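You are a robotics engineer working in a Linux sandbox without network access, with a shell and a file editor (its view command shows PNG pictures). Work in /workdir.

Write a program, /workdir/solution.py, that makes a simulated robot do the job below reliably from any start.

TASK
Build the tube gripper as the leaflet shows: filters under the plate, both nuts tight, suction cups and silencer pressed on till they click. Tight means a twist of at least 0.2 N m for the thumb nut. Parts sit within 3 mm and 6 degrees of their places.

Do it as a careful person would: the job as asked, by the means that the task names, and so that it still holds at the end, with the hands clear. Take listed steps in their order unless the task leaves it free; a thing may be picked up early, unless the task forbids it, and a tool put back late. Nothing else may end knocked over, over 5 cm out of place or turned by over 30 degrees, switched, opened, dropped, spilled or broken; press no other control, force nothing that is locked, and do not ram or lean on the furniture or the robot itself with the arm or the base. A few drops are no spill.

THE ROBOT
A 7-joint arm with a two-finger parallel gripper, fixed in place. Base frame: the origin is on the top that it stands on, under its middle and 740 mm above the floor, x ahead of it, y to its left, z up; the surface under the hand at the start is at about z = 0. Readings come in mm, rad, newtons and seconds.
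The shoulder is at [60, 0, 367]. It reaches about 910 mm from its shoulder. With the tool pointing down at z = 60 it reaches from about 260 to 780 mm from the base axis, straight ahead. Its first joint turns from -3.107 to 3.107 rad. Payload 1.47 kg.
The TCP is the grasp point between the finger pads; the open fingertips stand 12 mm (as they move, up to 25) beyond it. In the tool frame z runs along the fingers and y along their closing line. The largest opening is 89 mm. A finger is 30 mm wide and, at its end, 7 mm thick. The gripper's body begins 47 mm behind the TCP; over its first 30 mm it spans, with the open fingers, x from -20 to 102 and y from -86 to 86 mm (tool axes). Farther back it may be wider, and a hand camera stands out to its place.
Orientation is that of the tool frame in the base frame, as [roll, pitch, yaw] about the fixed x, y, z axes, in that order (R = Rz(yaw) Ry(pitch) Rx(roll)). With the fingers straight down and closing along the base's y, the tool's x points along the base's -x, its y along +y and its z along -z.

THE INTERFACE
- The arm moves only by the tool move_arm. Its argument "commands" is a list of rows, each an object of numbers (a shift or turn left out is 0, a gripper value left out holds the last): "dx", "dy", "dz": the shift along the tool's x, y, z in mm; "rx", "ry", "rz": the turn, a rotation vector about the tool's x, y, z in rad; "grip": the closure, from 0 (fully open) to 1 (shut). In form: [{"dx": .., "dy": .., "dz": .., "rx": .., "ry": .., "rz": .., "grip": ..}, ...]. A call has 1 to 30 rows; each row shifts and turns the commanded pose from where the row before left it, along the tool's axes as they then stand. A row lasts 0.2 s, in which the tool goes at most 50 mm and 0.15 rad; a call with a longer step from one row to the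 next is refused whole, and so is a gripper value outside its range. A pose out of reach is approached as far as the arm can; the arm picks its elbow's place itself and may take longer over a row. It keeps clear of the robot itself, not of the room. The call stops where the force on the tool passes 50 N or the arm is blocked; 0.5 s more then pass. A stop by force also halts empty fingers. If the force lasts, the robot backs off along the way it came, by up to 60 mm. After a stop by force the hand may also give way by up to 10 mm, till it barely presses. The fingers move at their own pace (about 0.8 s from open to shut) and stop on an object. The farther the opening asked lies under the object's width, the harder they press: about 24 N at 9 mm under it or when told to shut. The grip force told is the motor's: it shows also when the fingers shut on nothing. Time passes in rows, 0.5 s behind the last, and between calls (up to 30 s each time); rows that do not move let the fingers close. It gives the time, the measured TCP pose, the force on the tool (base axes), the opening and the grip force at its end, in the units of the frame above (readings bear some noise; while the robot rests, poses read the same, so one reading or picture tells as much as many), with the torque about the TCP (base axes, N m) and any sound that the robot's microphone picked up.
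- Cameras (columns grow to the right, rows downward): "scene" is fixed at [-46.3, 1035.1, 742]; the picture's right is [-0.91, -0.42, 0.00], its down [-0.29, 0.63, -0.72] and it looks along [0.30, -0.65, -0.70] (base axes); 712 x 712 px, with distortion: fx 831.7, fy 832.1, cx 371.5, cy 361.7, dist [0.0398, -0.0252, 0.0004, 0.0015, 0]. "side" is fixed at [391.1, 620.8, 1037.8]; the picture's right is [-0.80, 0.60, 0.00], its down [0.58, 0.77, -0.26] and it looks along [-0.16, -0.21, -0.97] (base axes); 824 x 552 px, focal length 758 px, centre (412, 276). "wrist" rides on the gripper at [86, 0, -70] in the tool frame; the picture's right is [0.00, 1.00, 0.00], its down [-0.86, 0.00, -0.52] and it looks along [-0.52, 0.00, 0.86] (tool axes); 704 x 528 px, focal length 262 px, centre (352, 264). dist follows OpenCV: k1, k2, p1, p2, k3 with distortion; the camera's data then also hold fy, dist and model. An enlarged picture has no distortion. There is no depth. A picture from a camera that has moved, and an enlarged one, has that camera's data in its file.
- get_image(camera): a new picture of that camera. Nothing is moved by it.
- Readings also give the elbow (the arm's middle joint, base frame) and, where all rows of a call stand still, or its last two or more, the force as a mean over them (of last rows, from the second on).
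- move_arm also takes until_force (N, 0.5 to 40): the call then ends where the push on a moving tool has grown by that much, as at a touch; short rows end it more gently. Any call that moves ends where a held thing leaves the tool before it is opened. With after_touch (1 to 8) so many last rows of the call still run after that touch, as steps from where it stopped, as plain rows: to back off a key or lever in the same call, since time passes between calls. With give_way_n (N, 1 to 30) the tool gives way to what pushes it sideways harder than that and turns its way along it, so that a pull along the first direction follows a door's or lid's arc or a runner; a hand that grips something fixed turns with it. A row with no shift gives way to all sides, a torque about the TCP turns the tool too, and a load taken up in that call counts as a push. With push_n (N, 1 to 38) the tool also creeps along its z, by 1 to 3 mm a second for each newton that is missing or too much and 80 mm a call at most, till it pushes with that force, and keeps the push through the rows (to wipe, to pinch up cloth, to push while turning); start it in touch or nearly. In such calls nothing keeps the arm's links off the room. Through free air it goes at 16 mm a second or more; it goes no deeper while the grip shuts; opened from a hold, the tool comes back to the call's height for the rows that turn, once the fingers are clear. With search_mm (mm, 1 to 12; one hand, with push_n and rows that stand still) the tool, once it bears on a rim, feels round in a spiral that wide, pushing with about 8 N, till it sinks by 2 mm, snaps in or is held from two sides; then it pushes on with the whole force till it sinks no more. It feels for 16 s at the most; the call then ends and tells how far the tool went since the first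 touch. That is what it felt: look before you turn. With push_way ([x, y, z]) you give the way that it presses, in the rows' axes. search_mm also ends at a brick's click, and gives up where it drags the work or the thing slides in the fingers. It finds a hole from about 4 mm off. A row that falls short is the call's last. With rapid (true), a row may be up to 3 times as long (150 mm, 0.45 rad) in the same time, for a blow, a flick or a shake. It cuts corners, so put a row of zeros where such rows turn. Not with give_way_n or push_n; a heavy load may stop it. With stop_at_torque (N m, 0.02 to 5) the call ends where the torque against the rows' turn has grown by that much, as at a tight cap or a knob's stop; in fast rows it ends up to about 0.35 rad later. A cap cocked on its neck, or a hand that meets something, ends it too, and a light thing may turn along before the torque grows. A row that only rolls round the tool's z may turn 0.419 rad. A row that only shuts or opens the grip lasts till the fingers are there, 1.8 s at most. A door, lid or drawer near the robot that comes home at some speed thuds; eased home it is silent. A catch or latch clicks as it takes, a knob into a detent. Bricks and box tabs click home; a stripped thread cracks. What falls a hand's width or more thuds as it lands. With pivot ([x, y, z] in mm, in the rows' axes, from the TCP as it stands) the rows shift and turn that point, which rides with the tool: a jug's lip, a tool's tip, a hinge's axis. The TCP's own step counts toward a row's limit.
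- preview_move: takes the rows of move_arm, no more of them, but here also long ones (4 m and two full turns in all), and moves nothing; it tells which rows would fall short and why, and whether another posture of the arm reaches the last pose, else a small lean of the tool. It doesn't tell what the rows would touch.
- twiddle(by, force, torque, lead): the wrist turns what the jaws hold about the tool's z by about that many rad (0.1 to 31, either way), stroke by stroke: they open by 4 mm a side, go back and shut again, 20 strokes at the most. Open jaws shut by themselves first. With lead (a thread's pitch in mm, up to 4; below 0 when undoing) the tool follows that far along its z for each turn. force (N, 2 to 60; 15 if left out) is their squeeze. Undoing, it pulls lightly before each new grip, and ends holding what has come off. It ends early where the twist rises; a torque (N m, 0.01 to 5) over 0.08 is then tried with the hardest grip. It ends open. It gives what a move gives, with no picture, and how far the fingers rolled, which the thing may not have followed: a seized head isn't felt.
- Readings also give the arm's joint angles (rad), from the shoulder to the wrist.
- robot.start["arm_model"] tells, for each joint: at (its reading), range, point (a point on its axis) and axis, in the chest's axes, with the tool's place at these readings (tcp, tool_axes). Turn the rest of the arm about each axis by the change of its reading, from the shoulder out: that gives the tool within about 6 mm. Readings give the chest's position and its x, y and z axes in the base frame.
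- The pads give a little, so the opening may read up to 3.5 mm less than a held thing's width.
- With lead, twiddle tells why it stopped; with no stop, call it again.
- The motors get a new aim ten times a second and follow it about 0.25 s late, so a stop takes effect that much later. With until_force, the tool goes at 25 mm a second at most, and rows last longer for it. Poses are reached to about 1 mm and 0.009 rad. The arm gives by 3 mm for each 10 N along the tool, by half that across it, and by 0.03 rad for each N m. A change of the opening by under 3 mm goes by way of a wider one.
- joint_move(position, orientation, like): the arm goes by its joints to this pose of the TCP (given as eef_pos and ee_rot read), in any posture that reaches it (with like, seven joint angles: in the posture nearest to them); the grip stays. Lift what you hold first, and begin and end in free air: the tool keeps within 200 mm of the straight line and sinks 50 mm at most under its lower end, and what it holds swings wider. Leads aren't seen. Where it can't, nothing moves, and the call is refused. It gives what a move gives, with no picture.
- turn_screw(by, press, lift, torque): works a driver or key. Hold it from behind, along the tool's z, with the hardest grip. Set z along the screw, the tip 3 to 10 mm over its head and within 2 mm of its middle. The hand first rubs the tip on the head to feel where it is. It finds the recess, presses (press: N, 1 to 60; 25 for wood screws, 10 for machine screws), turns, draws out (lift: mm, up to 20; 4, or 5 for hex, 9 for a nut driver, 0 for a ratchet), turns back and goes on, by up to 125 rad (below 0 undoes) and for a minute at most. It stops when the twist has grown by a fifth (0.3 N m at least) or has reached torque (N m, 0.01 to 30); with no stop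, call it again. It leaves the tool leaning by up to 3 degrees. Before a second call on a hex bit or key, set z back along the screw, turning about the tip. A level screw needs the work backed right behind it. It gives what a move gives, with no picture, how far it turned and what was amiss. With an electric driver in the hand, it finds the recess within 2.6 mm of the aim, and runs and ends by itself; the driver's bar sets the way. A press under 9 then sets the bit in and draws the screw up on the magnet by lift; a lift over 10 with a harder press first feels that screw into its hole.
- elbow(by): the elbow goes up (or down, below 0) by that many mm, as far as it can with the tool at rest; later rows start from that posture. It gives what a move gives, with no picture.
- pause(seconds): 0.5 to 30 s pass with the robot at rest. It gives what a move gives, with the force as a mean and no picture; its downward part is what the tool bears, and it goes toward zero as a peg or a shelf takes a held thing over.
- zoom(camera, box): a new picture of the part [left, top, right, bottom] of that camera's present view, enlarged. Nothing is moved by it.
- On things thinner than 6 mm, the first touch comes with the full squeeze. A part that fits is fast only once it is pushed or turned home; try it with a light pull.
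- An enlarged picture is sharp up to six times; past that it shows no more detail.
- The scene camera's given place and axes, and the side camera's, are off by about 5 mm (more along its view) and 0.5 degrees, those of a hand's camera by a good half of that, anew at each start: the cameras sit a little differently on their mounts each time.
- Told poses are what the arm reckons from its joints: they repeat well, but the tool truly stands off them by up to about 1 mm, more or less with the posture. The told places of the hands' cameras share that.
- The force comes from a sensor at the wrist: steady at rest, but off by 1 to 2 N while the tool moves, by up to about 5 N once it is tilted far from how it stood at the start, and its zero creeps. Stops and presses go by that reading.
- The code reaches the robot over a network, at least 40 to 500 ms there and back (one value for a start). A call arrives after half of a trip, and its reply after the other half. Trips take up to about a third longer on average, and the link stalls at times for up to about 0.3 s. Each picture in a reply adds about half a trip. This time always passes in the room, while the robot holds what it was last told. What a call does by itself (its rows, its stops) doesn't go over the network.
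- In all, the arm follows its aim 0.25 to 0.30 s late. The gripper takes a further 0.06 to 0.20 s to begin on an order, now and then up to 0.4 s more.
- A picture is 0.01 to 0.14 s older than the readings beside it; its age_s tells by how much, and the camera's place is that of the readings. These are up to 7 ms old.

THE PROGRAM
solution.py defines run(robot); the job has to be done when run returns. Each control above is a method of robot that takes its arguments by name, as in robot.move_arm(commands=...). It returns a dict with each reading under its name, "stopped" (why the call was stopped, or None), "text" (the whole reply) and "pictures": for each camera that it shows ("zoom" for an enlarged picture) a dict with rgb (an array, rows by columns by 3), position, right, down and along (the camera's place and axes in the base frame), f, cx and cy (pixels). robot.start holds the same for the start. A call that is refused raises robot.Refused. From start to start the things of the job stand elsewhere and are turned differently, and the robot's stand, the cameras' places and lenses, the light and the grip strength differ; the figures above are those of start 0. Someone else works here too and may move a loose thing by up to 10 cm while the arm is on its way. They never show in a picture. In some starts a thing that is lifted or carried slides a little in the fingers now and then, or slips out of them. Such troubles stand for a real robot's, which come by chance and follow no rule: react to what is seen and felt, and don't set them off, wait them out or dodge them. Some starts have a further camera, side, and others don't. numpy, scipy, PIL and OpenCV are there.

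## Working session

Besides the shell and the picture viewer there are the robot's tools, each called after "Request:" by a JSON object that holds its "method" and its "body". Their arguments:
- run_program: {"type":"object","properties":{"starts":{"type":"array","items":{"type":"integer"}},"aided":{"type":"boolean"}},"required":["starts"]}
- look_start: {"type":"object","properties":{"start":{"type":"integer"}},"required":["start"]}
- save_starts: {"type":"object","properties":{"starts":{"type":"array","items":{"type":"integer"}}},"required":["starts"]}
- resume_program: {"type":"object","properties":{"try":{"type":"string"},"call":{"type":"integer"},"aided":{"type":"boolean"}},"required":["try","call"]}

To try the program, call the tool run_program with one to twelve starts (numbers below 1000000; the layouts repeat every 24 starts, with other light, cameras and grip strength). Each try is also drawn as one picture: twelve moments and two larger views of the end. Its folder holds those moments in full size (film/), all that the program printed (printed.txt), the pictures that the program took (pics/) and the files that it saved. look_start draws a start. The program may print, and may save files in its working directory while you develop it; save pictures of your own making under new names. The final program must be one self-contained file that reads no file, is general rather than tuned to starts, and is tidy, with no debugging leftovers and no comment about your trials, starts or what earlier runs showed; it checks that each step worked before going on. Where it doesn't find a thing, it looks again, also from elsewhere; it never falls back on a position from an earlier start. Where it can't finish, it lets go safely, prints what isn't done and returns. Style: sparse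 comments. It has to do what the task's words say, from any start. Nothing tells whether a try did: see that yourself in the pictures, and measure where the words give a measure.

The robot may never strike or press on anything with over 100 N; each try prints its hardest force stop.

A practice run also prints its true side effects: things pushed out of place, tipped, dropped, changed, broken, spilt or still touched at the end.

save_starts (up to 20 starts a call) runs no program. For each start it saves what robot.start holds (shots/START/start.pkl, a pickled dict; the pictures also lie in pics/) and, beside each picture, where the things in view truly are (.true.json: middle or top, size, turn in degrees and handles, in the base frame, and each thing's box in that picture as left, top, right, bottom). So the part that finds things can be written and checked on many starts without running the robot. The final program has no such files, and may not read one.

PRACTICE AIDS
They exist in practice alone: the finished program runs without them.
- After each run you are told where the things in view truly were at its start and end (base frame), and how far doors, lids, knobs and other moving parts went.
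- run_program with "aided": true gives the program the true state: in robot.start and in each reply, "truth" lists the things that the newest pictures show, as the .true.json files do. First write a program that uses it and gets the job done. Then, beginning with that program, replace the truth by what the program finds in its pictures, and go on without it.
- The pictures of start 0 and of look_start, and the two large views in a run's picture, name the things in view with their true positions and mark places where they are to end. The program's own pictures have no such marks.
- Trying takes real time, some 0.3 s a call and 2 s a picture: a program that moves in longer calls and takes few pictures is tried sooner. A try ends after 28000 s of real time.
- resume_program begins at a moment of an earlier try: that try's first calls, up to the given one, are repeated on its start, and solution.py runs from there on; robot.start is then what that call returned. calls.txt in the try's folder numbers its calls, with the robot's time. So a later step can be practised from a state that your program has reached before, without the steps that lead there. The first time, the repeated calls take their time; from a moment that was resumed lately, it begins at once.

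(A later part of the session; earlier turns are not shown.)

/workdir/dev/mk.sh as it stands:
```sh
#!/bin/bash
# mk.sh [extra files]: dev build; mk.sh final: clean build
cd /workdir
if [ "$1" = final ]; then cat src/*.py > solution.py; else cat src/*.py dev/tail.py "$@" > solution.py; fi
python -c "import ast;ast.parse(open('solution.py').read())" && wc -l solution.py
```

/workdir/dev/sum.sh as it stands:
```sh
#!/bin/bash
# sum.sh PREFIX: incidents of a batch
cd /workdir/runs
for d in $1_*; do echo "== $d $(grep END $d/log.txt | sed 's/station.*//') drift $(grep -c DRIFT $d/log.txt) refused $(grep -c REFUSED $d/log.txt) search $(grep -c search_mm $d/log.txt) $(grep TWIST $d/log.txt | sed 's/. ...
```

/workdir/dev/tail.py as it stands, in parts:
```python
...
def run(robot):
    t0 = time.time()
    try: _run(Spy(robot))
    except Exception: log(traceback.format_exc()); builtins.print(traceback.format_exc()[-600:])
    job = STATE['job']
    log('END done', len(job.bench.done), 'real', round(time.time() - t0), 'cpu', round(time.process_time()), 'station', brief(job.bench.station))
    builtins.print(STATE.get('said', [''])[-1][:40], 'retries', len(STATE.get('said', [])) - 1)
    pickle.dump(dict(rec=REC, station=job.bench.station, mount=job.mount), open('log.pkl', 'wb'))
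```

Request:
{"method": "run_program", "body": {"starts": [108,109,110,111,112,113,114,115,116,117,118,119], "aided": false}}

```text
start 108: the program ran to its end; ended at 1005 s after 515 calls; force stops 0; side effects: none; picture: runs/038_start108/film.png
truly, at the start (base frame, mm): bronze filter middle [618.0, -167.0, 11.0], turned 130.0 degrees; bronze filter middle [524.0, -115.0, 11.0], turned -36.0 degrees; bronze filter middle [217.0, -325.0, 11.0], turned -84.0 degrees; cup plate middle [768.0, -172.0, 14.0], turned 127.0 degrees; thumb nut middle [186.0, -415.0, 8.0], turned 97.0 degrees; thumb nut middle [-64.0, -369.0, 8.0], turned 158.0 degrees; suction cup middle [335.0, -388.0, 13.0], turned 67.0 degrees; suction cup middle [285.0, -447.0, 13.0], turned -164.0 degrees; suction cup middle [96.0, -150.0, 13.0], turned 49.0 degrees; suction cup middle [215.0, -98.0, 13.0], turned -76.0 degrees; suction cup middle [463.0, -213.0, 13.0], turned 32.0 degrees; suction cup middle [367.0, -106.0, 13.0], turned 93.0 degrees; silencer middle [471.0, -358.0, 21.0], turned 138.0 degrees
truly, at the end (base frame, mm): bronze filter middle [350.0, -255.0, 51.0], turned 132.0 degrees; bronze filter middle [300.0, -254.0, 51.0], turned -33.0 degrees; bronze filter middle [400.0, -255.0, 51.0], turned -78.0 degrees; cup plate middle [349.0, -255.0, 68.0], turned 0.0 degrees; thumb nut middle [450.0, -255.0, 75.0], turned 127.0 degrees; thumb nut middle [250.0, -255.0, 75.0], turned 169.0 degrees; suction cup middle [349.0, -238.0, 86.0], turned 127.0 degrees; suction cup middle [399.0, -238.0, 86.0], turned 61.0 degrees; suction cup middle [299.0, -239.0, 86.0], turned 50.0 degrees; suction cup middle [299.0, -273.0, 86.0], turned -105.0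 degrees; suction cup middle [399.0, -272.0, 86.0], turned 33.0 degrees; suction cup middle [349.0, -272.0, 86.0], turned 49.0 degrees; silencer middle [290.0, -199.0, 55.0], turned -161.0 degrees; leaflet middle [358.0, -583.0, 133.0], turned -178.0 degrees
The tube gripper is built. retries 0

start 109: the program ran to its end; ended at 952 s after 528 calls; force stops 0; side effects: none; picture: runs/038_start109/film.png
truly, at the start (base frame, mm): bronze filter middle [725.0, -206.0, 11.0], turned 64.0 degrees; bronze filter middle [534.0, -155.0, 11.0], turned -2.0 degrees; bronze filter middle [555.0, -448.0, 11.0], turned -119.0 degrees; cup plate middle [602.0, -366.0, 20.0], turned -62.0 degrees; thumb nut middle [-19.0, -299.0, 10.0], turned -103.0 degrees; thumb nut middle [309.0, -463.0, 8.0], turned -68.0 degrees; suction cup middle [249.0, -399.0, 13.0], turned -91.0 degrees; suction cup middle [46.0, -328.0, 19.0], turned -20.0 degrees; suction cup middle [213.0, -327.0, 11.0], turned 89.0 degrees; suction cup middle [342.0, -142.0, 13.0], turned -123.0 degrees; suction cup middle [106.0, -319.0, 19.0], turned -65.0 degrees; suction cup middle [-16.0, -145.0, 13.0], turned 108.0 degrees; silencer middle [358.0, -401.0, 21.0], turned -17.0 degrees
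truly, at the end (base frame, mm): bronze filter middle [401.0, -305.0, 51.0], turned 64.0 degrees; bronze filter middle [350.0, -305.0, 51.0], turned 4.0 degrees; bronze filter middle [301.0, -305.0, 51.0], turned -123.0 degrees; cup plate middle [350.0, -305.0, 68.0], turned 0.0 degrees; thumb nut middle [250.0, -305.0, 75.0], turned -86.0 degrees; thumb nut middle [450.0, -305.0, 75.0], turned -86.0 degrees; suction cup middle [350.0, -322.0, 86.0], turned -77.0 degrees; suction cup middle [301.0, -288.0, 86.0], turned -54.0 degrees; suction cup middle [401.0, -289.0, 86.0], turned -30.0 degrees; suction cup middle [300.0, -322.0, 86.0], turned -154.0 degrees; suction cup middle [351.0, -288.0, 86.0], turned -125.0 degrees; suction cup middle [400.0, -323.0, 86.0], turned 152.0 degrees; silencer middle [290.0, -249.0, 55.0], turned 13.0 degrees; leaflet middle [318.0, -605.0, 133.0], turned -179.0 degrees
The tube gripper is built. retries 0

start 110: the program ran to its end; ended at 857 s after 495 calls; force stops 0; side effects: none; picture: runs/038_start110/film.png
truly, at the start (base frame, mm): bronze filter middle [746.0, 12.0, 11.0], turned 35.0 degrees; bronze filter middle [446.0, -118.0, 11.0], turned 54.0 degrees; bronze filter middle [478.0, -69.0, 11.0], turned 107.0 degrees; cup plate middle [769.0, -279.0, 32.0], turned -19.0 degrees; thumb nut middle [386.0, -63.0, 8.0], turned 77.0 degrees; thumb nut middle [387.0, -375.0, 8.0], turned 37.0 degrees; suction cup middle [294.0, -59.0, 13.0], turned 142.0 degrees; suction cup middle [517.0, -303.0, 13.0], turned -48.0 degrees; suction cup middle [357.0, -127.0, 13.0], turned -75.0 degrees; suction cup middle [46.0, -175.0, 13.0], turned -3.0 degrees; suction cup middle [216.0, -223.0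, 19.0], turned -59.0 degrees; suction cup middle [303.0, -357.0, 13.0], turned 25.0 degrees; silencer middle [324.0, -267.0, 21.0], turned -78.0 degrees
truly, at the end (base frame, mm): bronze filter middle [500.0, -205.0, 51.0], turned 34.0 degrees; bronze filter middle [400.0, -205.0, 51.0], turned 49.0 degrees; bronze filter middle [450.0, -205.0, 51.0], turned 102.0 degrees; cup plate middle [451.0, -205.0, 68.0], turned 0.0 degrees; thumb nut middle [350.0, -205.0, 75.0], turned 62.0 degrees; thumb nut middle [550.0, -205.0, 75.0], turned 18.0 degrees; suction cup middle [451.0, -222.0, 86.0], turned 171.0 degrees; suction cup middle [451.0, -188.0, 86.0], turned -62.0 degrees; suction cup middle [501.0, -189.0, 86.0], turned -134.0 degrees; suction cup middle [401.0, -188.0, 86.0], turned -4.0 degrees; suction cup middle [501.0, -223.0, 86.0], turned -104.0 degrees; suction cup middle [401.0, -222.0, 86.0], turned -5.0 degrees; silencer middle [390.0, -149.0, 55.0], turned -48.0 degrees; leaflet middle [422.0, -529.0, 133.0], turned 176.0 degrees
The tube gripper is built. retries 0

start 111: the program ran to its end; ended at 895 s after 553 calls; force stops 0; side effects: none; picture: runs/038_start111/film.png
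truly, at the start (base frame, mm): bronze filter middle [435.0, 159.0, 11.0], turned 24.0 degrees; bronze filter middle [332.0, -45.0, 11.0], turned -53.0 degrees; bronze filter middle [473.0, 180.0, 11.0], turned -116.0 degrees; cup plate middle [275.0, 276.0, 32.0], turned 22.0 degrees; thumb nut middle [811.0, -163.0, 8.0], turned -60.0 degrees; thumb nut middle [515.0, 94.0, 8.0], turned 156.0 degrees; suction cup middle [618.0, -358.0, 13.0], turned -114.0 degrees; suction cup middle [748.0, -110.0, 13.0], turned 144.0 degrees; suction cup middle [610.0, -56.0, 13.0], turned 121.0 degrees; suction cup middle [316.0, -135.0, 13.0], turned 36.0 degrees; suction cup middle [600.0, -186.0, 19.0], turned -10.0 degrees; suction cup middle [837.0, -230.0, 13.0], turned -166.0 degrees; silencer middle [567.0, 21.0, 21.0], turned 75.0 degrees
truly, at the end (base frame, mm): bronze filter middle [499.0, -68.0, 51.0], turned 27.0 degrees; bronze filter middle [463.0, -31.0, 51.0], turned -56.0 degrees; bronze filter middle [427.0, 4.0, 51.0], turned -117.0 degrees; cup plate middle [463.0, -32.0, 68.0], turned -45.0 degrees; thumb nut middle [392.0, 39.0, 75.0], turned 26.0 degrees; thumb nut middle [534.0, -103.0, 75.0], turned 118.0 degrees; suction cup middle [475.0, -19.0, 86.0], turned -99.0 degrees; suction cup middle [416.0, -8.0, 86.0], turned -5.0 degrees; suction cup middle [451.0, -44.0, 86.0], turned 105.0 degrees; suction cup middle [487.0, -79.0, 86.0], turned -69.0 degrees; suction cup middle [440.0, 16.0, 86.0], turned -40.0 degrees; suction cup middle [511.0, -55.0, 86.0], turned 103.0 degrees; silencer middle [466.0, -114.0, 55.0], turned 59.0 degrees; leaflet middle [696.0, 183.0, 133.0], turned -41.0 degrees
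The tube gripper is built. retries 1

start 112: the program ran to its end; ended at 954 s after 538 calls; force stops 0; side effects: none; picture: runs/038_start112/film.png
truly, at the start (base frame, mm): bronze filter middle [124.0, 486.0, 11.0], turned -151.0 degrees; bronze filter middle [169.0, 564.0, 11.0], turned -30.0 degrees; bronze filter middle [266.0, 490.0, 11.0], turned -38.0 degrees; cup plate middle [337.0, 554.0, 26.0], turned -86.0 degrees; thumb nut middle [337.0, 98.0, 14.0], turned 157.0 degrees; thumb nut middle [483.0, -38.0, 8.0], turned 100.0 degrees; suction cup middle [375.0, 399.0, 13.0], turned -46.0 degrees; suction cup middle [411.0, 167.0, 13.0], turned 53.0 degrees; suction cup middle [202.0, 276.0, 13.0], turned -164.0 degrees; suction cup middle [394.0, 290.0, 13.0], turned -72.0 degrees; suction cup middle [477.0, 222.0, 13.0], turned -11.0 degrees; suction cup middle [293.0, 29.0, 19.0], turned 84.0 degrees; silencer middle [413.0, 250.0, 21.0], turned 29.0 degrees; leaflet middle [635.0, 333.0, 133.0], turned -92.0 degrees
truly, at the end (base frame, mm): bronze filter middle [305.0, 350.0, 51.0], turned -154.0 degrees; bronze filter middle [305.0, 300.0, 51.0], turned -17.0 degrees; bronze filter middle [305.0, 250.0, 51.0], turned -41.0 degrees; cup plate middle [306.0, 299.0, 68.0], turned -90.0 degrees; thumb nut middle [305.0, 200.0, 75.0], turned 138.0 degrees; thumb nut middle [305.0, 400.0, 75.0], turned 82.0 degrees; suction cup middle [289.0, 349.0, 86.0], turned -77.0 degrees; suction cup middle [323.0, 249.0, 86.0], turned 53.0 degrees; suction cup middle [323.0, 349.0, 86.0], turned -133.0 degrees; suction cup middle [289.0, 249.0, 86.0], turned -27.0 degrees; suction cup middle [323.0, 299.0, 86.0], turned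 19.0 degrees; suction cup middle [289.0, 299.0, 86.0], turned 84.0 degrees; silencer middle [249.0, 240.0, 55.0], turned 44.0 degrees; leaflet middle [635.0, 333.0, 133.0], turned -92.0 degrees
The tube gripper is built. retries 1

start 113: the program ran to its end; ended at 929 s after 524 calls; force stops 0; side effects: none; picture: runs/038_start113/film.png
truly, at the start (base frame, mm): bronze filter middle [466.0, 573.0, 11.0], turned 111.0 degrees; bronze filter middle [196.0, 302.0, 11.0], turned 4.0 degrees; bronze filter middle [399.0, 194.0, 11.0], turned -52.0 degrees; cup plate middle [252.0, 631.0, 14.0], turned 84.0 degrees; thumb nut middle [291.0, -125.0, 8.0], turned -56.0 degrees; thumb nut middle [233.0, 100.0, 8.0], turned 80.0 degrees; suction cup middle [388.0, -70.0, 19.0], turned 173.0 degrees; suction cup middle [360.0, 361.0, 13.0], turned 97.0 degrees; suction cup middle [434.0, 138.0, 13.0], turned 106.0 degrees; suction cup middle [492.0, 321.0, 13.0], turned -112.0 degrees; suction cup middle [345.0, -156.0, 13.0], turned -83.0 degrees; suction cup middle [207.0, -43.0, 13.0], turned 89.0 degrees; silencer middle [310.0, -48.0, 27.0], turned -115.0 degrees; leaflet middle [645.0, 280.0, 133.0], turned -89.0 degrees; taped parcel middle [625.0, -180.0, 28.0], turned -88.0 degrees
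truly, at the end (base frame, mm): bronze filter middle [306.0, 300.0, 51.0], turned 79.0 degrees; bronze filter middle [305.0, 251.0, 51.0], turned 9.0 degrees; bronze filter middle [305.0, 201.0, 51.0], turned -49.0 degrees; cup plate middle [304.0, 250.0, 68.0], turned 90.0 degrees; thumb nut middle [305.0, 150.0, 75.0], turned -30.0 degrees; thumb nut middle [305.0, 350.0, 75.0], turned 61.0 degrees; suction cup middle [288.0, 300.0, 86.0], turned -172.0 degrees; suction cup middle [287.0, 200.0, 86.0], turned 98.0 degrees; suction cup middle [322.0, 300.0, 86.0], turned 76.0 degrees; suction cup middle [287.0, 250.0, 86.0], turned 113.0 degrees; suction cup middle [321.0, 200.0, 86.0], turned -53.0 degrees; suction cup middle [321.0, 250.0, 86.0], turned 165.0 degrees; silencer middle [249.0, 190.0, 55.0], turned -101.0 degrees; leaflet middle [645.0, 280.0, 133.0], turned -89.0 degrees
The tube gripper is built. retries 1

start 114: the program ran to its end; ended at 862 s after 530 calls; force stops 0; side effects: none; picture: runs/038_start114/film.png
truly, at the start (base frame, mm): bronze filter middle [205.0, 618.0, 11.0], turned 148.0 degrees; bronze filter middle [249.0, 478.0, 11.0], turned 74.0 degrees; bronze filter middle [183.0, 289.0, 11.0], turned -7.0 degrees; cup plate middle [272.0, 645.0, 24.0], turned 161.0 degrees; thumb nut middle [356.0, 285.0, 16.0], turned 46.0 degrees; thumb nut middle [308.0, 139.0, 14.0], turned 120.0 degrees; suction cup middle [410.0, 188.0, 13.0], turned -169.0 degrees; suction cup middle [479.0, 196.0, 13.0], turned 15.0 degrees; suction cup middle [197.0, -23.0, 13.0], turned -46.0 degrees; suction cup middle [343.0, 40.0, 19.0], turned -112.0 degrees; suction cup middle [237.0, 162.0, 13.0], turned 42.0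 degrees; suction cup middle [305.0, -126.0, 13.0], turned -18.0 degrees; silencer middle [341.0, 87.0, 27.0], turned 116.0 degrees; leaflet middle [619.0, 334.0, 133.0], turned -86.0 degrees
truly, at the end (base frame, mm): bronze filter middle [305.0, 251.0, 51.0], turned 153.0 degrees; bronze filter middle [305.0, 300.0, 51.0], turned 72.0 degrees; bronze filter middle [305.0, 349.0, 51.0], turned -13.0 degrees; cup plate middle [305.0, 300.0, 68.0], turned 90.0 degrees; thumb nut middle [305.0, 400.0, 75.0], turned 25.0 degrees; thumb nut middle [305.0, 200.0, 75.0], turned 101.0 degrees; suction cup middle [288.0, 300.0, 86.0], turned -169.0 degrees; suction cup middle [323.0, 250.0, 86.0], turned 30.0 degrees; suction cup middle [289.0, 250.0, 86.0], turned -31.0 degrees; suction cup middle [288.0, 350.0, 86.0], turned -112.0 degrees; suction cup middle [322.0, 300.0, 86.0], turned 72.0 degrees; suction cup middle [322.0, 350.0, 86.0], turned 102.0 degrees; silencer middle [249.0, 240.0, 55.0], turned 116.0 degrees; leaflet middle [619.0, 334.0, 133.0], turned -86.0 degrees
The tube gripper is built. retries 1

start 115: the program ran to its end; ended at 939 s after 523 calls; force stops 0; side effects: none; picture: runs/038_start115/film.png
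truly, at the start (base frame, mm): bronze filter middle [140.0, 536.0, 11.0], turned -110.0 degrees; bronze filter middle [184.0, 556.0, 11.0], turned -100.0 degrees; bronze filter middle [170.0, 358.0, 11.0], turned -112.0 degrees; cup plate middle [306.0, 622.0, 18.0], turned -76.0 degrees; thumb nut middle [301.0, -67.0, 11.0], turned 25.0 degrees; thumb nut middle [317.0, -5.0, 14.0], turned -3.0 degrees; suction cup middle [458.0, 156.0, 13.0], turned -21.0 degrees; suction cup middle [466.0, 35.0, 13.0], turned 9.0 degrees; suction cup middle [340.0, 43.0, 19.0], turned -121.0 degrees; suction cup middle [255.0, 450.0, 13.0], turned -78.0 degrees; suction cup middle [217.0, 285.0, 13.0], turned -53.0 degrees; suction cup middle [396.0, 289.0, 13.0], turned 169.0 degrees; silencer middle [190.0, 238.0, 21.0], turned 116.0 degrees; leaflet middle [630.0, 286.0, 133.0], turned -88.0 degrees
truly, at the end (base frame, mm): bronze filter middle [305.0, 301.0, 51.0], turned -108.0 degrees; bronze filter middle [305.0, 250.0, 51.0], turned -93.0 degrees; bronze filter middle [305.0, 350.0, 51.0], turned -112.0 degrees; cup plate middle [306.0, 300.0, 68.0], turned -90.0 degrees; thumb nut middle [305.0, 400.0, 75.0], turned 63.0 degrees; thumb nut middle [305.0, 200.0, 75.0], turned -13.0 degrees; suction cup middle [323.0, 350.0, 86.0], turned 26.0 degrees; suction cup middle [323.0, 300.0, 86.0], turned 40.0 degrees; suction cup middle [289.0, 350.0, 86.0], turned -122.0 degrees; suction cup middle [323.0, 250.0, 86.0], turned -46.0 degrees; suction cup middle [289.0, 250.0, 86.0], turned 171.0 degrees; suction cup middle [289.0, 300.0, 86.0], turned -175.0 degrees; silencer middle [249.0, 240.0, 55.0], turned 56.0 degrees; leaflet middle [630.0, 286.0, 133.0], turned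 -88.0 degrees
The tube gripper is built. retries 1

start 116: the program ran to its end; ended at 917 s after 495 calls; force stops 0; side effects: none; picture: runs/038_start116/film.png
truly, at the start (base frame, mm): bronze filter middle [396.0, 359.0, 11.0], turned 18.0 degrees; bronze filter middle [454.0, 387.0, 11.0], turned -103.0 degrees; bronze filter middle [127.0, 550.0, 11.0], turned 157.0 degrees; cup plate middle [201.0, 485.0, 14.0], turned -18.0 degrees; thumb nut middle [406.0, 253.0, 8.0], turned 106.0 degrees; thumb nut middle [189.0, -12.0, 8.0], turned -104.0 degrees; suction cup middle [482.0, 28.0, 13.0], turned 109.0 degrees; suction cup middle [440.0, 126.0, 13.0], turned -32.0 degrees; suction cup middle [441.0, 181.0, 13.0], turned 143.0 degrees; suction cup middle [205.0, 153.0, 13.0], turned 145.0 degrees; suction cup middle [148.0, 328.0, 13.0], turned 38.0 degrees; suction cup middle [376.0, -119.0, 13.0], turned 126.0 degrees; silencer middle [321.0, 4.0, 27.0], turned 47.0 degrees
truly, at the end (base frame, mm): bronze filter middle [305.0, 300.0, 51.0], turned 15.0 degrees; bronze filter middle [305.0, 249.0, 51.0], turned -109.0 degrees; bronze filter middle [304.0, 350.0, 51.0], turned 153.0 degrees; cup plate middle [306.0, 301.0, 68.0], turned 90.0 degrees; thumb nut middle [305.0, 400.0, 75.0], turned 86.0 degrees; thumb nut middle [305.0, 200.0, 75.0], turned -120.0 degrees; suction cup middle [323.0, 301.0, 86.0], turned 139.0 degrees; suction cup middle [323.0, 251.0, 86.0], turned -92.0 degrees; suction cup middle [289.0, 251.0, 86.0], turned 38.0 degrees; suction cup middle [289.0, 351.0, 86.0], turned 146.0 degrees; suction cup middle [289.0, 301.0, 86.0], turned -52.0 degrees; suction cup middle [323.0, 351.0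, 86.0], turned 126.0 degrees; silencer middle [249.0, 240.0, 55.0], turned 48.0 degrees; leaflet middle [621.0, 280.0, 133.0], turned -97.0 degrees
The tube gripper is built. retries 0

start 117: the program ran to its end; ended at 914 s after 499 calls; force stops 0; side effects: none; picture: runs/038_start117/film.png
truly, at the start (base frame, mm): bronze filter middle [487.0, -272.0, 11.0], turned -130.0 degrees; bronze filter middle [379.0, -145.0, 11.0], turned 72.0 degrees; bronze filter middle [232.0, -193.0, 11.0], turned -165.0 degrees; cup plate middle [631.0, -272.0, 14.0], turned 123.0 degrees; thumb nut middle [223.0, -414.0, 8.0], turned -111.0 degrees; thumb nut middle [7.0, -404.0, 14.0], turned -3.0 degrees; suction cup middle [128.0, -369.0, 13.0], turned -121.0 degrees; suction cup middle [67.0, -204.0, 13.0], turned 7.0 degrees; suction cup middle [-135.0, -279.0, 13.0], turned 90.0 degrees; suction cup middle [253.0, -478.0, 13.0], turned 146.0 degrees; suction cup middle [-57.0, -351.0, 19.0], turned -83.0 degrees; suction cup middle [155.0, -465.0, 13.0], turned -31.0 degrees; silencer middle [0.0, -344.0, 27.0], turned 90.0 degrees
truly, at the end (base frame, mm): bronze filter middle [250.0, -305.0, 51.0], turned -147.0 degrees; bronze filter middle [200.0, -305.0, 51.0], turned 70.0 degrees; bronze filter middle [300.0, -305.0, 51.0], turned -160.0 degrees; cup plate middle [251.0, -306.0, 68.0], turned -180.0 degrees; thumb nut middle [350.0, -305.0, 75.0], turned -129.0 degrees; thumb nut middle [150.0, -305.0, 75.0], turned -23.0 degrees; suction cup middle [251.0, -289.0, 86.0], turned -105.0 degrees; suction cup middle [251.0, -323.0, 86.0], turned 53.0 degrees; suction cup middle [301.0, -323.0, 86.0], turned 74.0 degrees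; suction cup middle [201.0, -323.0, 86.0], turned 116.0 degrees; suction cup middle [301.0, -289.0, 86.0], turned -68.0 degrees; suction cup middle [201.0, -289.0, 86.0], turned 59.0 degrees; silencer middle [190.0, -249.0, 55.0], turned 119.0 degrees; leaflet middle [220.0, -638.0, 133.0], turned -176.0 degrees; taped parcel middle [680.0, -625.0, 35.0], turned 178.0 degrees
The tube gripper is built. retries 0

start 118: the program ran to its end; ended at 951 s after 537 calls; force stops 0; side effects: none; picture: runs/038_start118/film.png
truly, at the start (base frame, mm): bronze filter middle [538.0, 31.0, 11.0], turned -150.0 degrees; bronze filter middle [305.0, -58.0, 11.0], turned 180.0 degrees; bronze filter middle [505.0, 114.0, 11.0], turned 20.0 degrees; cup plate middle [296.0, 257.0, 32.0], turned 136.0 degrees; thumb nut middle [613.0, 19.0, 8.0], turned 13.0 degrees; thumb nut middle [753.0, -190.0, 14.0], turned -134.0 degrees; suction cup middle [704.0, -80.0, 13.0], turned -79.0 degrees; suction cup middle [554.0, -354.0, 13.0], turned 49.0 degrees; suction cup middle [507.0, -4.0, 21.0], turned -167.0 degrees; suction cup middle [399.0, -140.0, 13.0], turned -88.0 degrees; suction cup middle [517.0, -167.0, 13.0], turned -66.0 degrees; suction cup middle [716.0, -366.0, 13.0], turned 56.0 degrees; silencer middle [374.0, -197.0, 21.0], turned -127.0 degrees
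truly, at the end (base frame, mm): bronze filter middle [463.0, -31.0, 51.0], turned -144.0 degrees; bronze filter middle [427.0, 3.0, 51.0], turned 176.0 degrees; bronze filter middle [499.0, -67.0, 51.0], turned 27.0 degrees; cup plate middle [464.0, -32.0, 68.0], turned 135.0 degrees; thumb nut middle [392.0, 39.0, 75.0], turned -9.0 degrees; thumb nut middle [534.0, -103.0, 75.0], turned -135.0 degrees; suction cup middle [476.0, -20.0, 86.0], turned -94.0 degrees; suction cup middle [512.0, -55.0, 86.0], turned 64.0 degrees; suction cup middle [417.0, -9.0, 86.0], turned -167.0 degrees; suction cup middle [440.0, 15.0, 86.0], turned -117.0 degrees; suction cup middle [488.0, -79.0, 86.0], turned -65.0 degrees; suction cup middle [452.0, -44.0, 86.0], turned -11.0 degrees; silencer middle [466.0, -114.0, 55.0], turned 9.0 degrees; leaflet middle [650.0, 191.0, 133.0], turned -46.0 degrees
The tube gripper is built. retries 1

start 119: the program ran to its end; ended at 847 s after 511 calls; force stops 0; side effects: none; picture: runs/038_start119/film.png
truly, at the start (base frame, mm): bronze filter middle [142.0, 438.0, 11.0], turned -87.0 degrees; bronze filter middle [210.0, 641.0, 11.0], turned 27.0 degrees; bronze filter middle [228.0, 439.0, 11.0], turned 87.0 degrees; cup plate middle [99.0, 688.0, 14.0], turned -43.0 degrees; thumb nut middle [434.0, 172.0, 8.0], turned -22.0 degrees; thumb nut middle [325.0, 4.0, 14.0], turned -10.0 degrees; suction cup middle [397.0, 287.0, 13.0], turned -82.0 degrees; suction cup middle [141.0, 370.0, 13.0], turned -42.0 degrees; suction cup middle [447.0, 277.0, 13.0], turned 98.0 degrees; suction cup middle [422.0, 113.0, 13.0], turned 36.0 degrees; suction cup middle [302.0, 90.0, 19.0], turned 124.0 degrees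; suction cup middle [154.0, 54.0, 13.0], turned 132.0 degrees; silencer middle [348.0, -79.0, 21.0], turned 51.0 degrees
truly, at the end (base frame, mm): bronze filter middle [255.0, 350.0, 51.0], turned -86.0 degrees; bronze filter middle [255.0, 300.0, 51.0], turned 26.0 degrees; bronze filter middle [254.0, 251.0, 51.0], turned 90.0 degrees; cup plate middle [256.0, 301.0, 68.0], turned -90.0 degrees; thumb nut middle [255.0, 200.0, 75.0], turned -40.0 degrees; thumb nut middle [255.0, 400.0, 75.0], turned -30.0 degrees; suction cup middle [273.0, 351.0, 86.0], turned -83.0 degrees; suction cup middle [239.0, 251.0, 86.0], turned -177.0 degrees; suction cup middle [273.0, 301.0, 86.0], turned 97.0 degrees; suction cup middle [273.0, 251.0, 86.0], turned -8.0 degrees; suction cup middle [239.0, 351.0, 86.0], turned 109.0 degrees; suction cup middle [239.0, 301.0, 86.0], turned 130.0 degrees; silencer middle [199.0, 240.0, 55.0], turned 81.0 degrees; leaflet middle [595.0, 327.0, 133.0], turned -89.0 degrees
The tube gripper is built. retries 0
```

```bash
cd /workdir && dev/sum.sh 038 | sed 's/END done//; s/real.*drift/drift/' | cut -c1-130; dev/mk.sh final
```

```text
== 038_start108 [515  1005]  13 drift 12 refused 0 search 1  0.32 grip 27.5  0.31 grip 27.6 
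== 038_start109 [528   952]  13 drift 0 refused 0 search 0  0.36 grip 25.8  0.29 grip 26.2 
== 038_start110 [495   857]  13 drift 0 refused 0 search 0  0.28 grip 25.0  0.31 grip 24.9 
== 038_start111 [552   895]  13 drift 0 refused 1 search 0  0.41 grip 27.8  0.32 grip 27.5 
[513 833] the silencer has moved.
== 038_start112 [538   954]  13 drift 0 refused 0 search 1  0.34 grip 27.5  0.32 grip 27.8 
[ 58 109] the filter has moved.
== 038_start113 [524   929]  13 drift 0 refused 0 search 1  0.29 grip 28.2  0.29 grip 28.2 
[101 180] the cup plate has moved.
== 038_start114 [530   862]  13 drift 0 refused 0 search 0  0.33 grip 27.7  0.36 grip 27.7 
[ 80 127] the filter has moved.
== 038_start115 [523   939]  13 drift 0 refused 0 search 0  0.32 grip 26.2  0.31 grip 25.7 
[126 222] the thumb nut has moved.
== 038_start116 [495   917]  13 drift 0 refused 0 search 0  0.31 grip 23.2  0.36 grip 23.5 
== 038_start117 [499   914]  13 drift 9 refused 0 search 0  0.29 grip 20.3  0.29 grip 19.7 
== 038_start118 [537   950]  13 drift 0 refused 0 search 1  0.31 grip 27.9  0.35 grip 27.8 
[108 184] the arm was stopped: the held thing left the tool
== 038_start119 [511   847]  13 drift 0 refused 0 search 1  0.37 grip 27.9  0.31 grip 27.9 
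1606 solution.py
```

```bash
cd /workdir && wc -l solution.py && cp solution.py tmp/final_candidate.py && dev/mk.sh final && cmp solution.py tmp/final_candidate.py && echo same && ls
```

```text
1606 solution.py
1606 solution.py
same
dev
pics
runs
shots
solution.py
src
start0
tmp
```

```bash
cd /workdir && sed -n 1,420p solution.py
```

```text
"""Builds the tube gripper: filters, cup plate, thumb nuts, suction cups, silencer. Lengths in mm."""
from contextlib import suppress
from copy import copy
from dataclasses import dataclass
from functools import cached_property, lru_cache
from itertools import chain

import cv2
import numpy as np
from scipy.optimize import least_squares
from scipy.spatial.transform import Rotation

X, Y, Z = np.eye(3)


class Trouble(Exception):
    """A step did not work out."""


class Blocked(Trouble):
    """A step cannot be planned."""


# ---------------------------------------------------------------- poses and solids

def pose(place=(0, 0, 0), axes=np.eye(3)):
    T = np.eye(4)
    T[:3, :3], T[:3, 3] = axes, place
    return T


def turn(vector):
    return Rotation.from_rotvec(vector).as_matrix()


def turn_of(axes):
    return Rotation.from_matrix(axes).as_rotvec()


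def put(T, points):
    points = np.asarray(points, float)
    shift = T[..., None, :3, 3] if points.ndim > 1 else T[..., :3, 3]
    return points @ np.swapaxes(T[..., :3, :3], -1, -2) + shift


def shifted(T, by):
    return pose(T[:3, 3] + by, T[:3, :3])


def nudged(T, steps):
    """Pose T shifted and turned about its origin by each step [x, y, z, rx, ry, rz]."""
    out = np.zeros(steps.shape[:-1] + (4, 4))
    out[..., :3, :3] = turn(steps[..., 3:]) @ T[:3, :3]
    out[..., :3, 3] = T[:3, 3] + steps[..., :3]
    out[..., 3, 3] = 1
    return out


def unit(v):
    return v / (np.linalg.norm(v, axis=-1, keepdims=True) + 1e-12)


def dot(a, b):
    return (a * b).sum(-1)


def angle_between(a, b):
    return np.arccos(np.clip(dot(unit(a), unit(b)), -1, 1))


def grid(*axes):
    return np.stack(np.meshgrid(*axes, indexing='ij'), -1).reshape(-1, len(axes)).astype(float)


def span(a, b, step):
    return np.linspace(a, b, int(np.ceil(abs(b - a) / step)) + 1)


def ring(radius, z, count, x=0, y=0):
    a = np.arange(count) * 2 * np.pi / count
    return np.column_stack([x + radius * np.cos(a), y + radius * np.sin(a), np.full(count, z)])


def patch(x0, x1, y0, y1, z, step=6):
    return grid(span(x0, x1, step), span(y0, y1, step), [z])


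def circle(radius, z, count, x=0, y=0, facing=1):
    """An edge on a level face, as its points, their normals within the face, and the way the face looks."""
    return ring(radius, z, count, x, y), ring(1, 0, count), facing * Z


def line(a, b, count):
    return np.linspace(a, b, count), np.tile(unit(np.cross(Z, np.subtract(b, a))), (count, 1)), Z


@dataclass
class Solid:
    """A box, or with round set a cylinder along its z."""
    frame: np.ndarray
    half: np.ndarray
    round: bool = False
    colour: str = ''

    def moved(self, T):
        return Solid(T @ self.frame, self.half, self.round, self.colour)

    def local(self, points):
        return (points - self.frame[:3, 3]) @ self.frame[:3, :3]

    def distance(self, points):
        q = np.abs(self.local(points))
        if self.round:
            sides = [np.hypot(q[..., 0], q[..., 1]) - self.half[0], q[..., 2] - self.half[2]]
        else:
            sides = [q[..., k] - self.half[k] for k in range(3)]
        return np.sqrt(sum(np.maximum(s, 0) ** 2 for s in sides)) + np.minimum(np.maximum.reduce(sides), 0)

    def crossed(self, eye, points):
        """Whether the lines from the eye to the points pass through the bounding box."""
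        a = self.local(eye)
        way = self.local(points) - a + 1e-9
        near, far = (-np.sign(way) * self.half - a) / way, (np.sign(way) * self.half - a) / way
        return np.maximum(near.max(-1), 0) < np.minimum(far.min(-1), 1)

    def skin(self, step):
        if self.round:
            radius, _, top = self.half
            return put(self.frame, np.vstack([ring(radius, z, 16) for z in span(-top, top, step)]))
        points = grid(*[span(-h, h, step) for h in self.half])
        return put(self.frame, points[(np.abs(points) > self.half - 1e-6).any(1)])


def box(x0, x1, y0, y1, z0, z1, colour=''):
    low, high = np.array([x0, y0, z0], float), np.array([x1, y1, z1], float)
    return Solid(pose((low + high) / 2), np.abs(high - low) / 2, False, colour)


def rod(x, y, radius, z0, z1, colour=''):
    return Solid(pose([x, y, (z0 + z1) / 2]), np.array([radius, radius, (z1 - z0) / 2]), True, colour)


def moved(solids, T):
    return [s.moved(T) for s in solids]


def hidden(solids, eye, points):
    out = np.zeros(points.shape[:-1], bool)
    for solid in solids:
        out |= solid.crossed(eye, points)
    return out


def gaps(solids, points, most=30.0):
    flat = points.reshape(-1, 3)
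    out = np.full(len(flat), most, float)
    columns = np.ascontiguousarray(flat.T)
    low, high = columns.min(1), columns.max(1)
    for solid in solids:
        middle, size = solid.frame[:3, 3], np.abs(solid.frame[:3, :3]) @ solid.half + most
        if (middle + size < low).any() or (middle - size > high).any():
            continue
        near = np.flatnonzero(np.all([np.abs(c - m) < s for c, m, s in zip(columns, middle, size)], 0))
        out[near] = np.minimum(out[near], solid.distance(flat[near]))
    return out.reshape(points.shape[:-1])


def cheapest(prior, penalty, batch=40):
    """The index and cost of the least prior + penalty; penalties are worked out only where needed."""
    order = np.argsort(prior)[:np.isfinite(prior).sum()]
    best, least = None, np.inf
    for chunk in np.split(order, range(batch, len(order), batch)):
        if not len(chunk) or prior[chunk[0]] >= least:
            break
        cost = prior[chunk] + penalty(chunk)
        if cost.min() < least:
            best, least = chunk[cost.argmin()], cost.min()
    return best, least


# ---------------------------------------------------------------- the robot

SHOULDER = np.array([60.0, 0, 367])
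UPPER_ARM, UPPER_ARM_BEND, FOREARM, FOREARM_BEND = 297.7, 0.1773, 351.2, 0.2225
CAMERA = pose([86, 0, -70], np.array([[0, 1, 0], [-0.8575, 0, -0.5145], [-0.5145, 0, 0.8575]]).T)
WIDEST = 88.8
STAND_OFF = 45
MAST = np.array([-103.0, 184])
STAND = [box(-140, 133, -127, 218, 62, 101, 'dark'), rod(0, 0, 118, 0, 62, 'dark'), rod(60, 0, 68, 100, 440),
         box(-55, 0, -40, 40, 100, 165), rod(*MAST, 45, 100, 1200, 'dark')]
DOWN = np.diag([1.0, -1, -1])


def tip_depth(opening):
    return np.sqrt(57 ** 2 - ((opening - 17) / 2) ** 2) - 32.4


def finger_solids(opening):
    h, t = opening / 2, tip_depth(opening)
    return [box(x0, x1, side * y0, side * y1, z0, z1, 'dark') for side in (-1, 1) for x0, x1, y0, y1, z0, z1 in (
        (-16, 16, h, h + 7.5, t - 40, t), (-8.5, 8.5, h + 7.5, h + 14.5, t - 40, t - 6.5))]


def body_solids(opening):
    h, t = opening / 2, tip_depth(opening)
    links = [box(x0, x1, side * y0, side * y1, z0, z1, 'dark') for side in (-1, 1) for x0, x1, y0, y1, z0, z1 in (
        (-14.5, 14.5, h + 2, h + 17.5, t - 53, t - 40), (-9, 9, h + 2, h + 50, t - 85, t - 53))]
    return links + [box(-21, 29, -52, 52, -80, -48), box(-37, 37, -52, 52, -155, -80),
                    box(-56, -33, -25, 25, -120, -82), box(-48, 48, -48, 48, -290, -155)]


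@lru_cache(None)
def hand_skin(opening):
    """Points on the hand, and the extra room that each one wants."""
    camera = [box(74, 109, -13, 13, -100, -66), box(36, 74, -6, 6, -130, -95)]
    fine = np.vstack([s.skin(5) for s in finger_solids(opening)])
    fine = fine[(fine[:, 2] > tip_depth(opening) - 12) | (np.arange(len(fine)) % 3 == 0)]
    coarse = np.vstack([s.skin(14 if s.frame[2, 3] > -90 else 30) for s in body_solids(opening) + camera])
    return np.vstack([fine, coarse]), np.r_[np.zeros(len(fine)), np.clip(-coarse[:, 2] / 12, 2, 10)]


def bearing(place):
    return np.arctan2(place[..., 1], place[..., 0] - SHOULDER[0])


def reach_of(place):
    return np.hypot(place[..., 1], place[..., 0] - SHOULDER[0])


def turned(a, b, about):
    return np.arctan2(dot(np.cross(a, b), about), dot(a, b))


def posture(tools):
    """The joint angles that reach each pose with the elbow up, and their cost (infinite out of reach)."""
    along = tools[..., :3, 2]
    flange = tools[..., :3, 3] - 247 * along - SHOULDER
    offset = unit(np.cross(along, np.cross(Z, flange)))
    for _ in range(8):
        wrist = flange - 76 * offset
        stretch = np.linalg.norm(wrist, axis=-1, keepdims=True)
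        side = unit(np.cross(Z, wrist))
        rise = np.arccos(np.clip((UPPER_ARM ** 2 + stretch ** 2 - FOREARM ** 2) / (2 * UPPER_ARM * stretch), -1, 1))
        elbow = UPPER_ARM * (np.cos(rise) * unit(wrist) + np.sin(rise) * np.cross(unit(wrist), side))
        forearm = unit(wrist - elbow)
        forearm = np.cos(FOREARM_BEND) * forearm + np.sin(FOREARM_BEND) * np.cross(side, forearm)
        hinge = unit(np.cross(forearm, along))
        hinge *= np.where(dot(hinge, side) < 0, -1, 1)[..., None]
        offset = unit(offset + np.cross(along, hinge))
    lift = turned(Z, elbow, side) - UPPER_ARM_BEND
    joints = np.stack([np.arctan2(wrist[..., 1], wrist[..., 0]), lift, 0 * lift,
                       (turned(Z, forearm, side) - lift) % (2 * np.pi), turned(side, hinge, forearm),
                       turned(forearm, along, hinge), turned(offset, tools[..., :3, 0], along)], -1)
    fold, twist, bend, roll = joints[..., 3], np.abs(joints[..., 4]), joints[..., 5], np.abs(joints[..., 6])
    stretch, reach = stretch[..., 0], np.hypot(wrist[..., 0], wrist[..., 1])
    cost = (np.maximum(roll - 2, 0) + 2 * np.maximum(twist - 0.6, 0) + 4 * np.maximum(0.35 - bend, 0)
            + np.maximum(stretch - 620, 0) / 15 + 5 * np.maximum(fold - 2.85, 0))
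    able = (roll < 2.85) & (twist < 1.3) & (bend > 0.1) & (stretch < 644) & (fold < 3.05) & (reach > 110)
    return joints, np.where(able, cost, np.inf)


def arm_places(joints):
    """The tool's pose and points along the middle of the links, for each row of joint angles."""
    axes = [turn(np.outer(angles, axis)) for angles, axis in zip(joints.T, (Z, Y, Z, Y, Z, Y, Z))]
    upper = axes[0] @ axes[1] @ axes[2]
    elbow = SHOULDER + upper @ [52.5, 0, 293]
    wrist = elbow + upper @ axes[3] @ [-77.5, 0, 342.5]
    hand = upper @ axes[3] @ axes[4] @ axes[5]
    tools = np.tile(np.eye(4), (len(joints), 1, 1))
    tools[:, :3, :3], tools[:, :3, 3] = hand @ axes[6] @ turn(np.pi * Z), wrist + hand @ [-76, 0, 247]
    links = [(SHOULDER + elbow) / 2] + [elbow + k * (wrist - elbow) for k in np.linspace(0, 1, 6)]
    return tools, np.stack(links, 1)


def facing_down(places, spins, leans):
    """Tool poses whose x is spun from the outward direction, and that lean outward."""
    out = turn(np.outer(bearing(places) + 0 * spins, Z))
    tools = np.tile(np.eye(4), (len(spins), 1, 1))
    tools[:, :3, :3], tools[:, :3, 3] = out @ turn(np.outer(-leans, Y)) @ turn(np.outer(spins, Z)) @ DOWN, places
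    return tools


class Arm:
    def __init__(self, robot):
        self.robot, self.clicks = robot, 0
        self.note(robot.start)

    def note(self, reply):
        self.tool = pose(reply['eef_pos'], Rotation.from_euler('xyz', reply['ee_rot']).as_matrix())
        self.opening, self.joints = reply['gripper_width'], np.array(reply['joint angles'])
        self.clicks += any(word in str(reply.get('heard')) for word in ('snap', 'click'))
        self.reply = reply
        return reply

    def check(self):
        if self.reply['stopped']:
            raise Trouble('the arm was stopped: ' + self.reply['stopped'])

    def rows(self, way, step):
        rows, last = [], self.tool
        for tool in way:
            shift, spin = tool[:3, 3] - last[:3, 3], turn_of(last[:3, :3].T @ tool[:3, :3])
            count = int(np.ceil(max(np.linalg.norm(shift) / step, np.linalg.norm(spin) / 0.145, 1)))
            for k in range(count):
                axes = last[:3, :3] @ turn(spin * k / count)
                values = np.r_[shift @ axes, spin] / count
                rows.append(dict(zip(('dx', 'dy', 'dz', 'rx', 'ry', 'rz'), values.tolist())))
            last = tool
        return rows

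    def move(self, rows, **options):
        return self.note(self.robot.move_arm(commands=rows, **options))

    def follow(self, way, step=48, opening=None):
        rows = self.rows(way, step) + [{} if opening is None else {'grip': 1 - opening / WIDEST}]
        for k in range(0, len(rows), 30):
            self.move(rows[k:k + 30])
            self.check()

    def settle(self, tool):
        for _ in range(3):
            off = np.linalg.norm(tool[:3, 3] - self.tool[:3, 3])
            if off < 0.5 and np.linalg.norm(turn_of(tool[:3, :3].T @ self.tool[:3, :3])) < 0.005:
                return
            self.follow([tool], 20)
        if np.linalg.norm(tool[:3, 3] - self.tool[:3, 3]) > 3:
            raise Trouble('a pose is out of reach')

    def feel(self, tool, force, step=5):
        """Goes toward the pose till it touches; whether it did."""
        distance = np.linalg.norm(tool[:3, 3] - self.tool[:3, 3])
        return bool(self.move(self.rows([tool], max(step, distance / 28))[:30], until_force=force)['stopped'])

    def open(self, opening):
        self.move([{'grip': 1 - opening / WIDEST}])

    def sweep(self, start, goal, tool=None):
        """Goes straight by the joints, in halves where one move would bulge, sink or be refused."""
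        halfway = (start + goal) / 2
        first, middle, last = arm_places(np.array([start, halfway, goal]))[0]
        bulge, short = (middle - (first + last) / 2)[:3, 3], np.abs(goal - start).max() < 0.2
        tool = last if tool is None else tool
        if short or np.linalg.norm(bulge) < 140 and bulge[2] > -30:
            try:
                angles = Rotation.from_matrix(tool[:3, :3]).as_euler('xyz').tolist()
                self.note(self.robot.joint_move(position=tool[:3, 3].tolist(), orientation=angles, like=goal.tolist()))
                return self.check()
            except self.robot.Refused:
                if short:
                    return self.follow([tool])
        self.sweep(start, halfway)
        self.sweep(halfway, goal, tool)


# ---------------------------------------------------------------- the kit

BODY_TOP = 54
BOARD = box(-361, -161, -97, 63, 0, 6, 'white')
REST = box(169, 387, -121, -33, 0, 6, 'dark')
FIXTURES = [
    box(-117, 117, -28, 28, 32, BODY_TOP, 'white'), rod(0, 0, 31, 8, 32), box(-75, 75, -55, 55, 0, 8, 'dark'),
    rod(-100, 0, 4, BODY_TOP, 84), rod(100, 0, 4, BODY_TOP, 84),
    box(-85, -35, 28, 70, 20, 32), rod(-60, 56, 7.5, 32, 44, 'blue'),
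    BOARD, *[rod(x, y, 3, 6, 12) for x in (-317, -261, -206) for y in (33, -17, -68)], rod(-261, -68, 7, 6, 19),
    REST, box(198, 208, -115, -39, 6, 18, 'dark'), box(348, 358, -115, -39, 6, 18, 'dark')]
ROOM = [box(-2000, 2000, -2000, 2000, -100, 0), box(-900, -670, -900, 900, 0, 900), box(-900, 900, -700, -440, 0, 900)]
LEAFLET = [box(-210, 210, -90, 0, 0, 297, 'white').moved(pose([0, 97, 0], turn(0.44 * X)))]
PARCEL = [box(-175, 175, -97, 97, 0, 70, 'bronze')]


class Round:
    """A part that is round about its z, with its middle at the origin.

    Each of its grips, best first, is a height on its axis and how far the fingertips reach beyond that point.
    Each mark is a ring on an end face (height, radius) that has the part's colour (1) or not (-1).
    """
    spins, shifts = np.arange(24) * np.pi / 12, (0, -5, 5, -9, 9, -12, 12)

    def __init__(self, name, colour, circles, stack, grips, faces, marks=(), rolls=(0,)):
        self.name, self.colour, self.grips, self.rolls = name, colour, grips, rolls
        self.circles = np.array(circles, float)
        self.solids = [rod(0, 0, r, z0, z1, colour) for r, z0, z1 in stack]
        self.height, self.radius = 2 * stack[-1][2], max(r for r, _, _ in stack)
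        self.size = np.hypot(self.radius, self.height / 2)
        wide = self.circles[self.circles[:, 1] > self.radius - 0.3, 0]
        self.flanks = wide if len(wide) > 2 else span(wide[0] + 1.5, wide[1] - 1.5, 3.5)
        self.core = np.vstack([ring(0.8 * r, z, 6) for z, r in circles])
        self.marks = [(ring(r, z, 12), np.sign(z) * Z, sign) for z, r, sign in marks]
        self.lines = [circle(r, z, 24, facing=np.sign(z)) for z, r in faces]
        self.skin = np.vstack([ring(r, z, 12) for r, z0, z1 in stack for z in (z0, z1)])

    def outline(self, T, eye):
        """Points on the outline as the eye sees it, their outward normals, and which of them count."""
        middle, axis = T[:, None, :3, 3], T[:, None, :3, 2]
        sight = unit(middle - eye)
        across = unit(np.cross(axis, sight))
        plane = ring(1, 0, 36)
        flatness = np.abs(dot(axis, sight))[..., None] + 0.1
        normals = unit(plane[:, :1] * across * flatness + plane[:, 1:2] * np.cross(sight, across))
        rise = dot(normals, axis)[..., None]
        furthest = (rise * self.circles[:, 0] + np.sqrt(np.maximum(1 - rise ** 2, 0)) * self.circles[:, 1]).argmax(-1)
        z, r = self.circles[furthest, :1], self.circles[furthest, 1:]
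        points = [middle + z * axis + r * unit(normals - rise * axis)]
        points += [middle + self.flanks[:, None] * axis + side * self.radius * across for side in (-1, 1)]
        normals = [normals] + [np.broadcast_to(side * across, points[1].shape) for side in (-1, 1)]
        points = np.concatenate(points, 1)
        return points, np.concatenate(normals, 1), np.ones(points.shape[:2], bool)


class Plate:
    """The cup plate, with the middle of its slab at the origin."""
    name, colour, height, radius, size = 'cup plate', 'white', 14, 28, 120
    grips = [(0, 4.5), (0, 2.5), (0, 0.5)]
    spins, rolls, shifts = np.array([0, np.pi]), (0, -0.08, 0.08, -0.16, 0.16), (0, -12, 12, -24, 24)
    half = np.array([117, 28, 7.0])
    nipples = grid([-50, 0, 50], [-17, 17], [7])

    def __init__(self):
        self.solids = [Solid(pose(), self.half, colour='white')]
        self.solids += [rod(x, y, r, z, z + h) for x, y, z in self.nipples for r, h in ((8, 5), (3.3, 14))]
```

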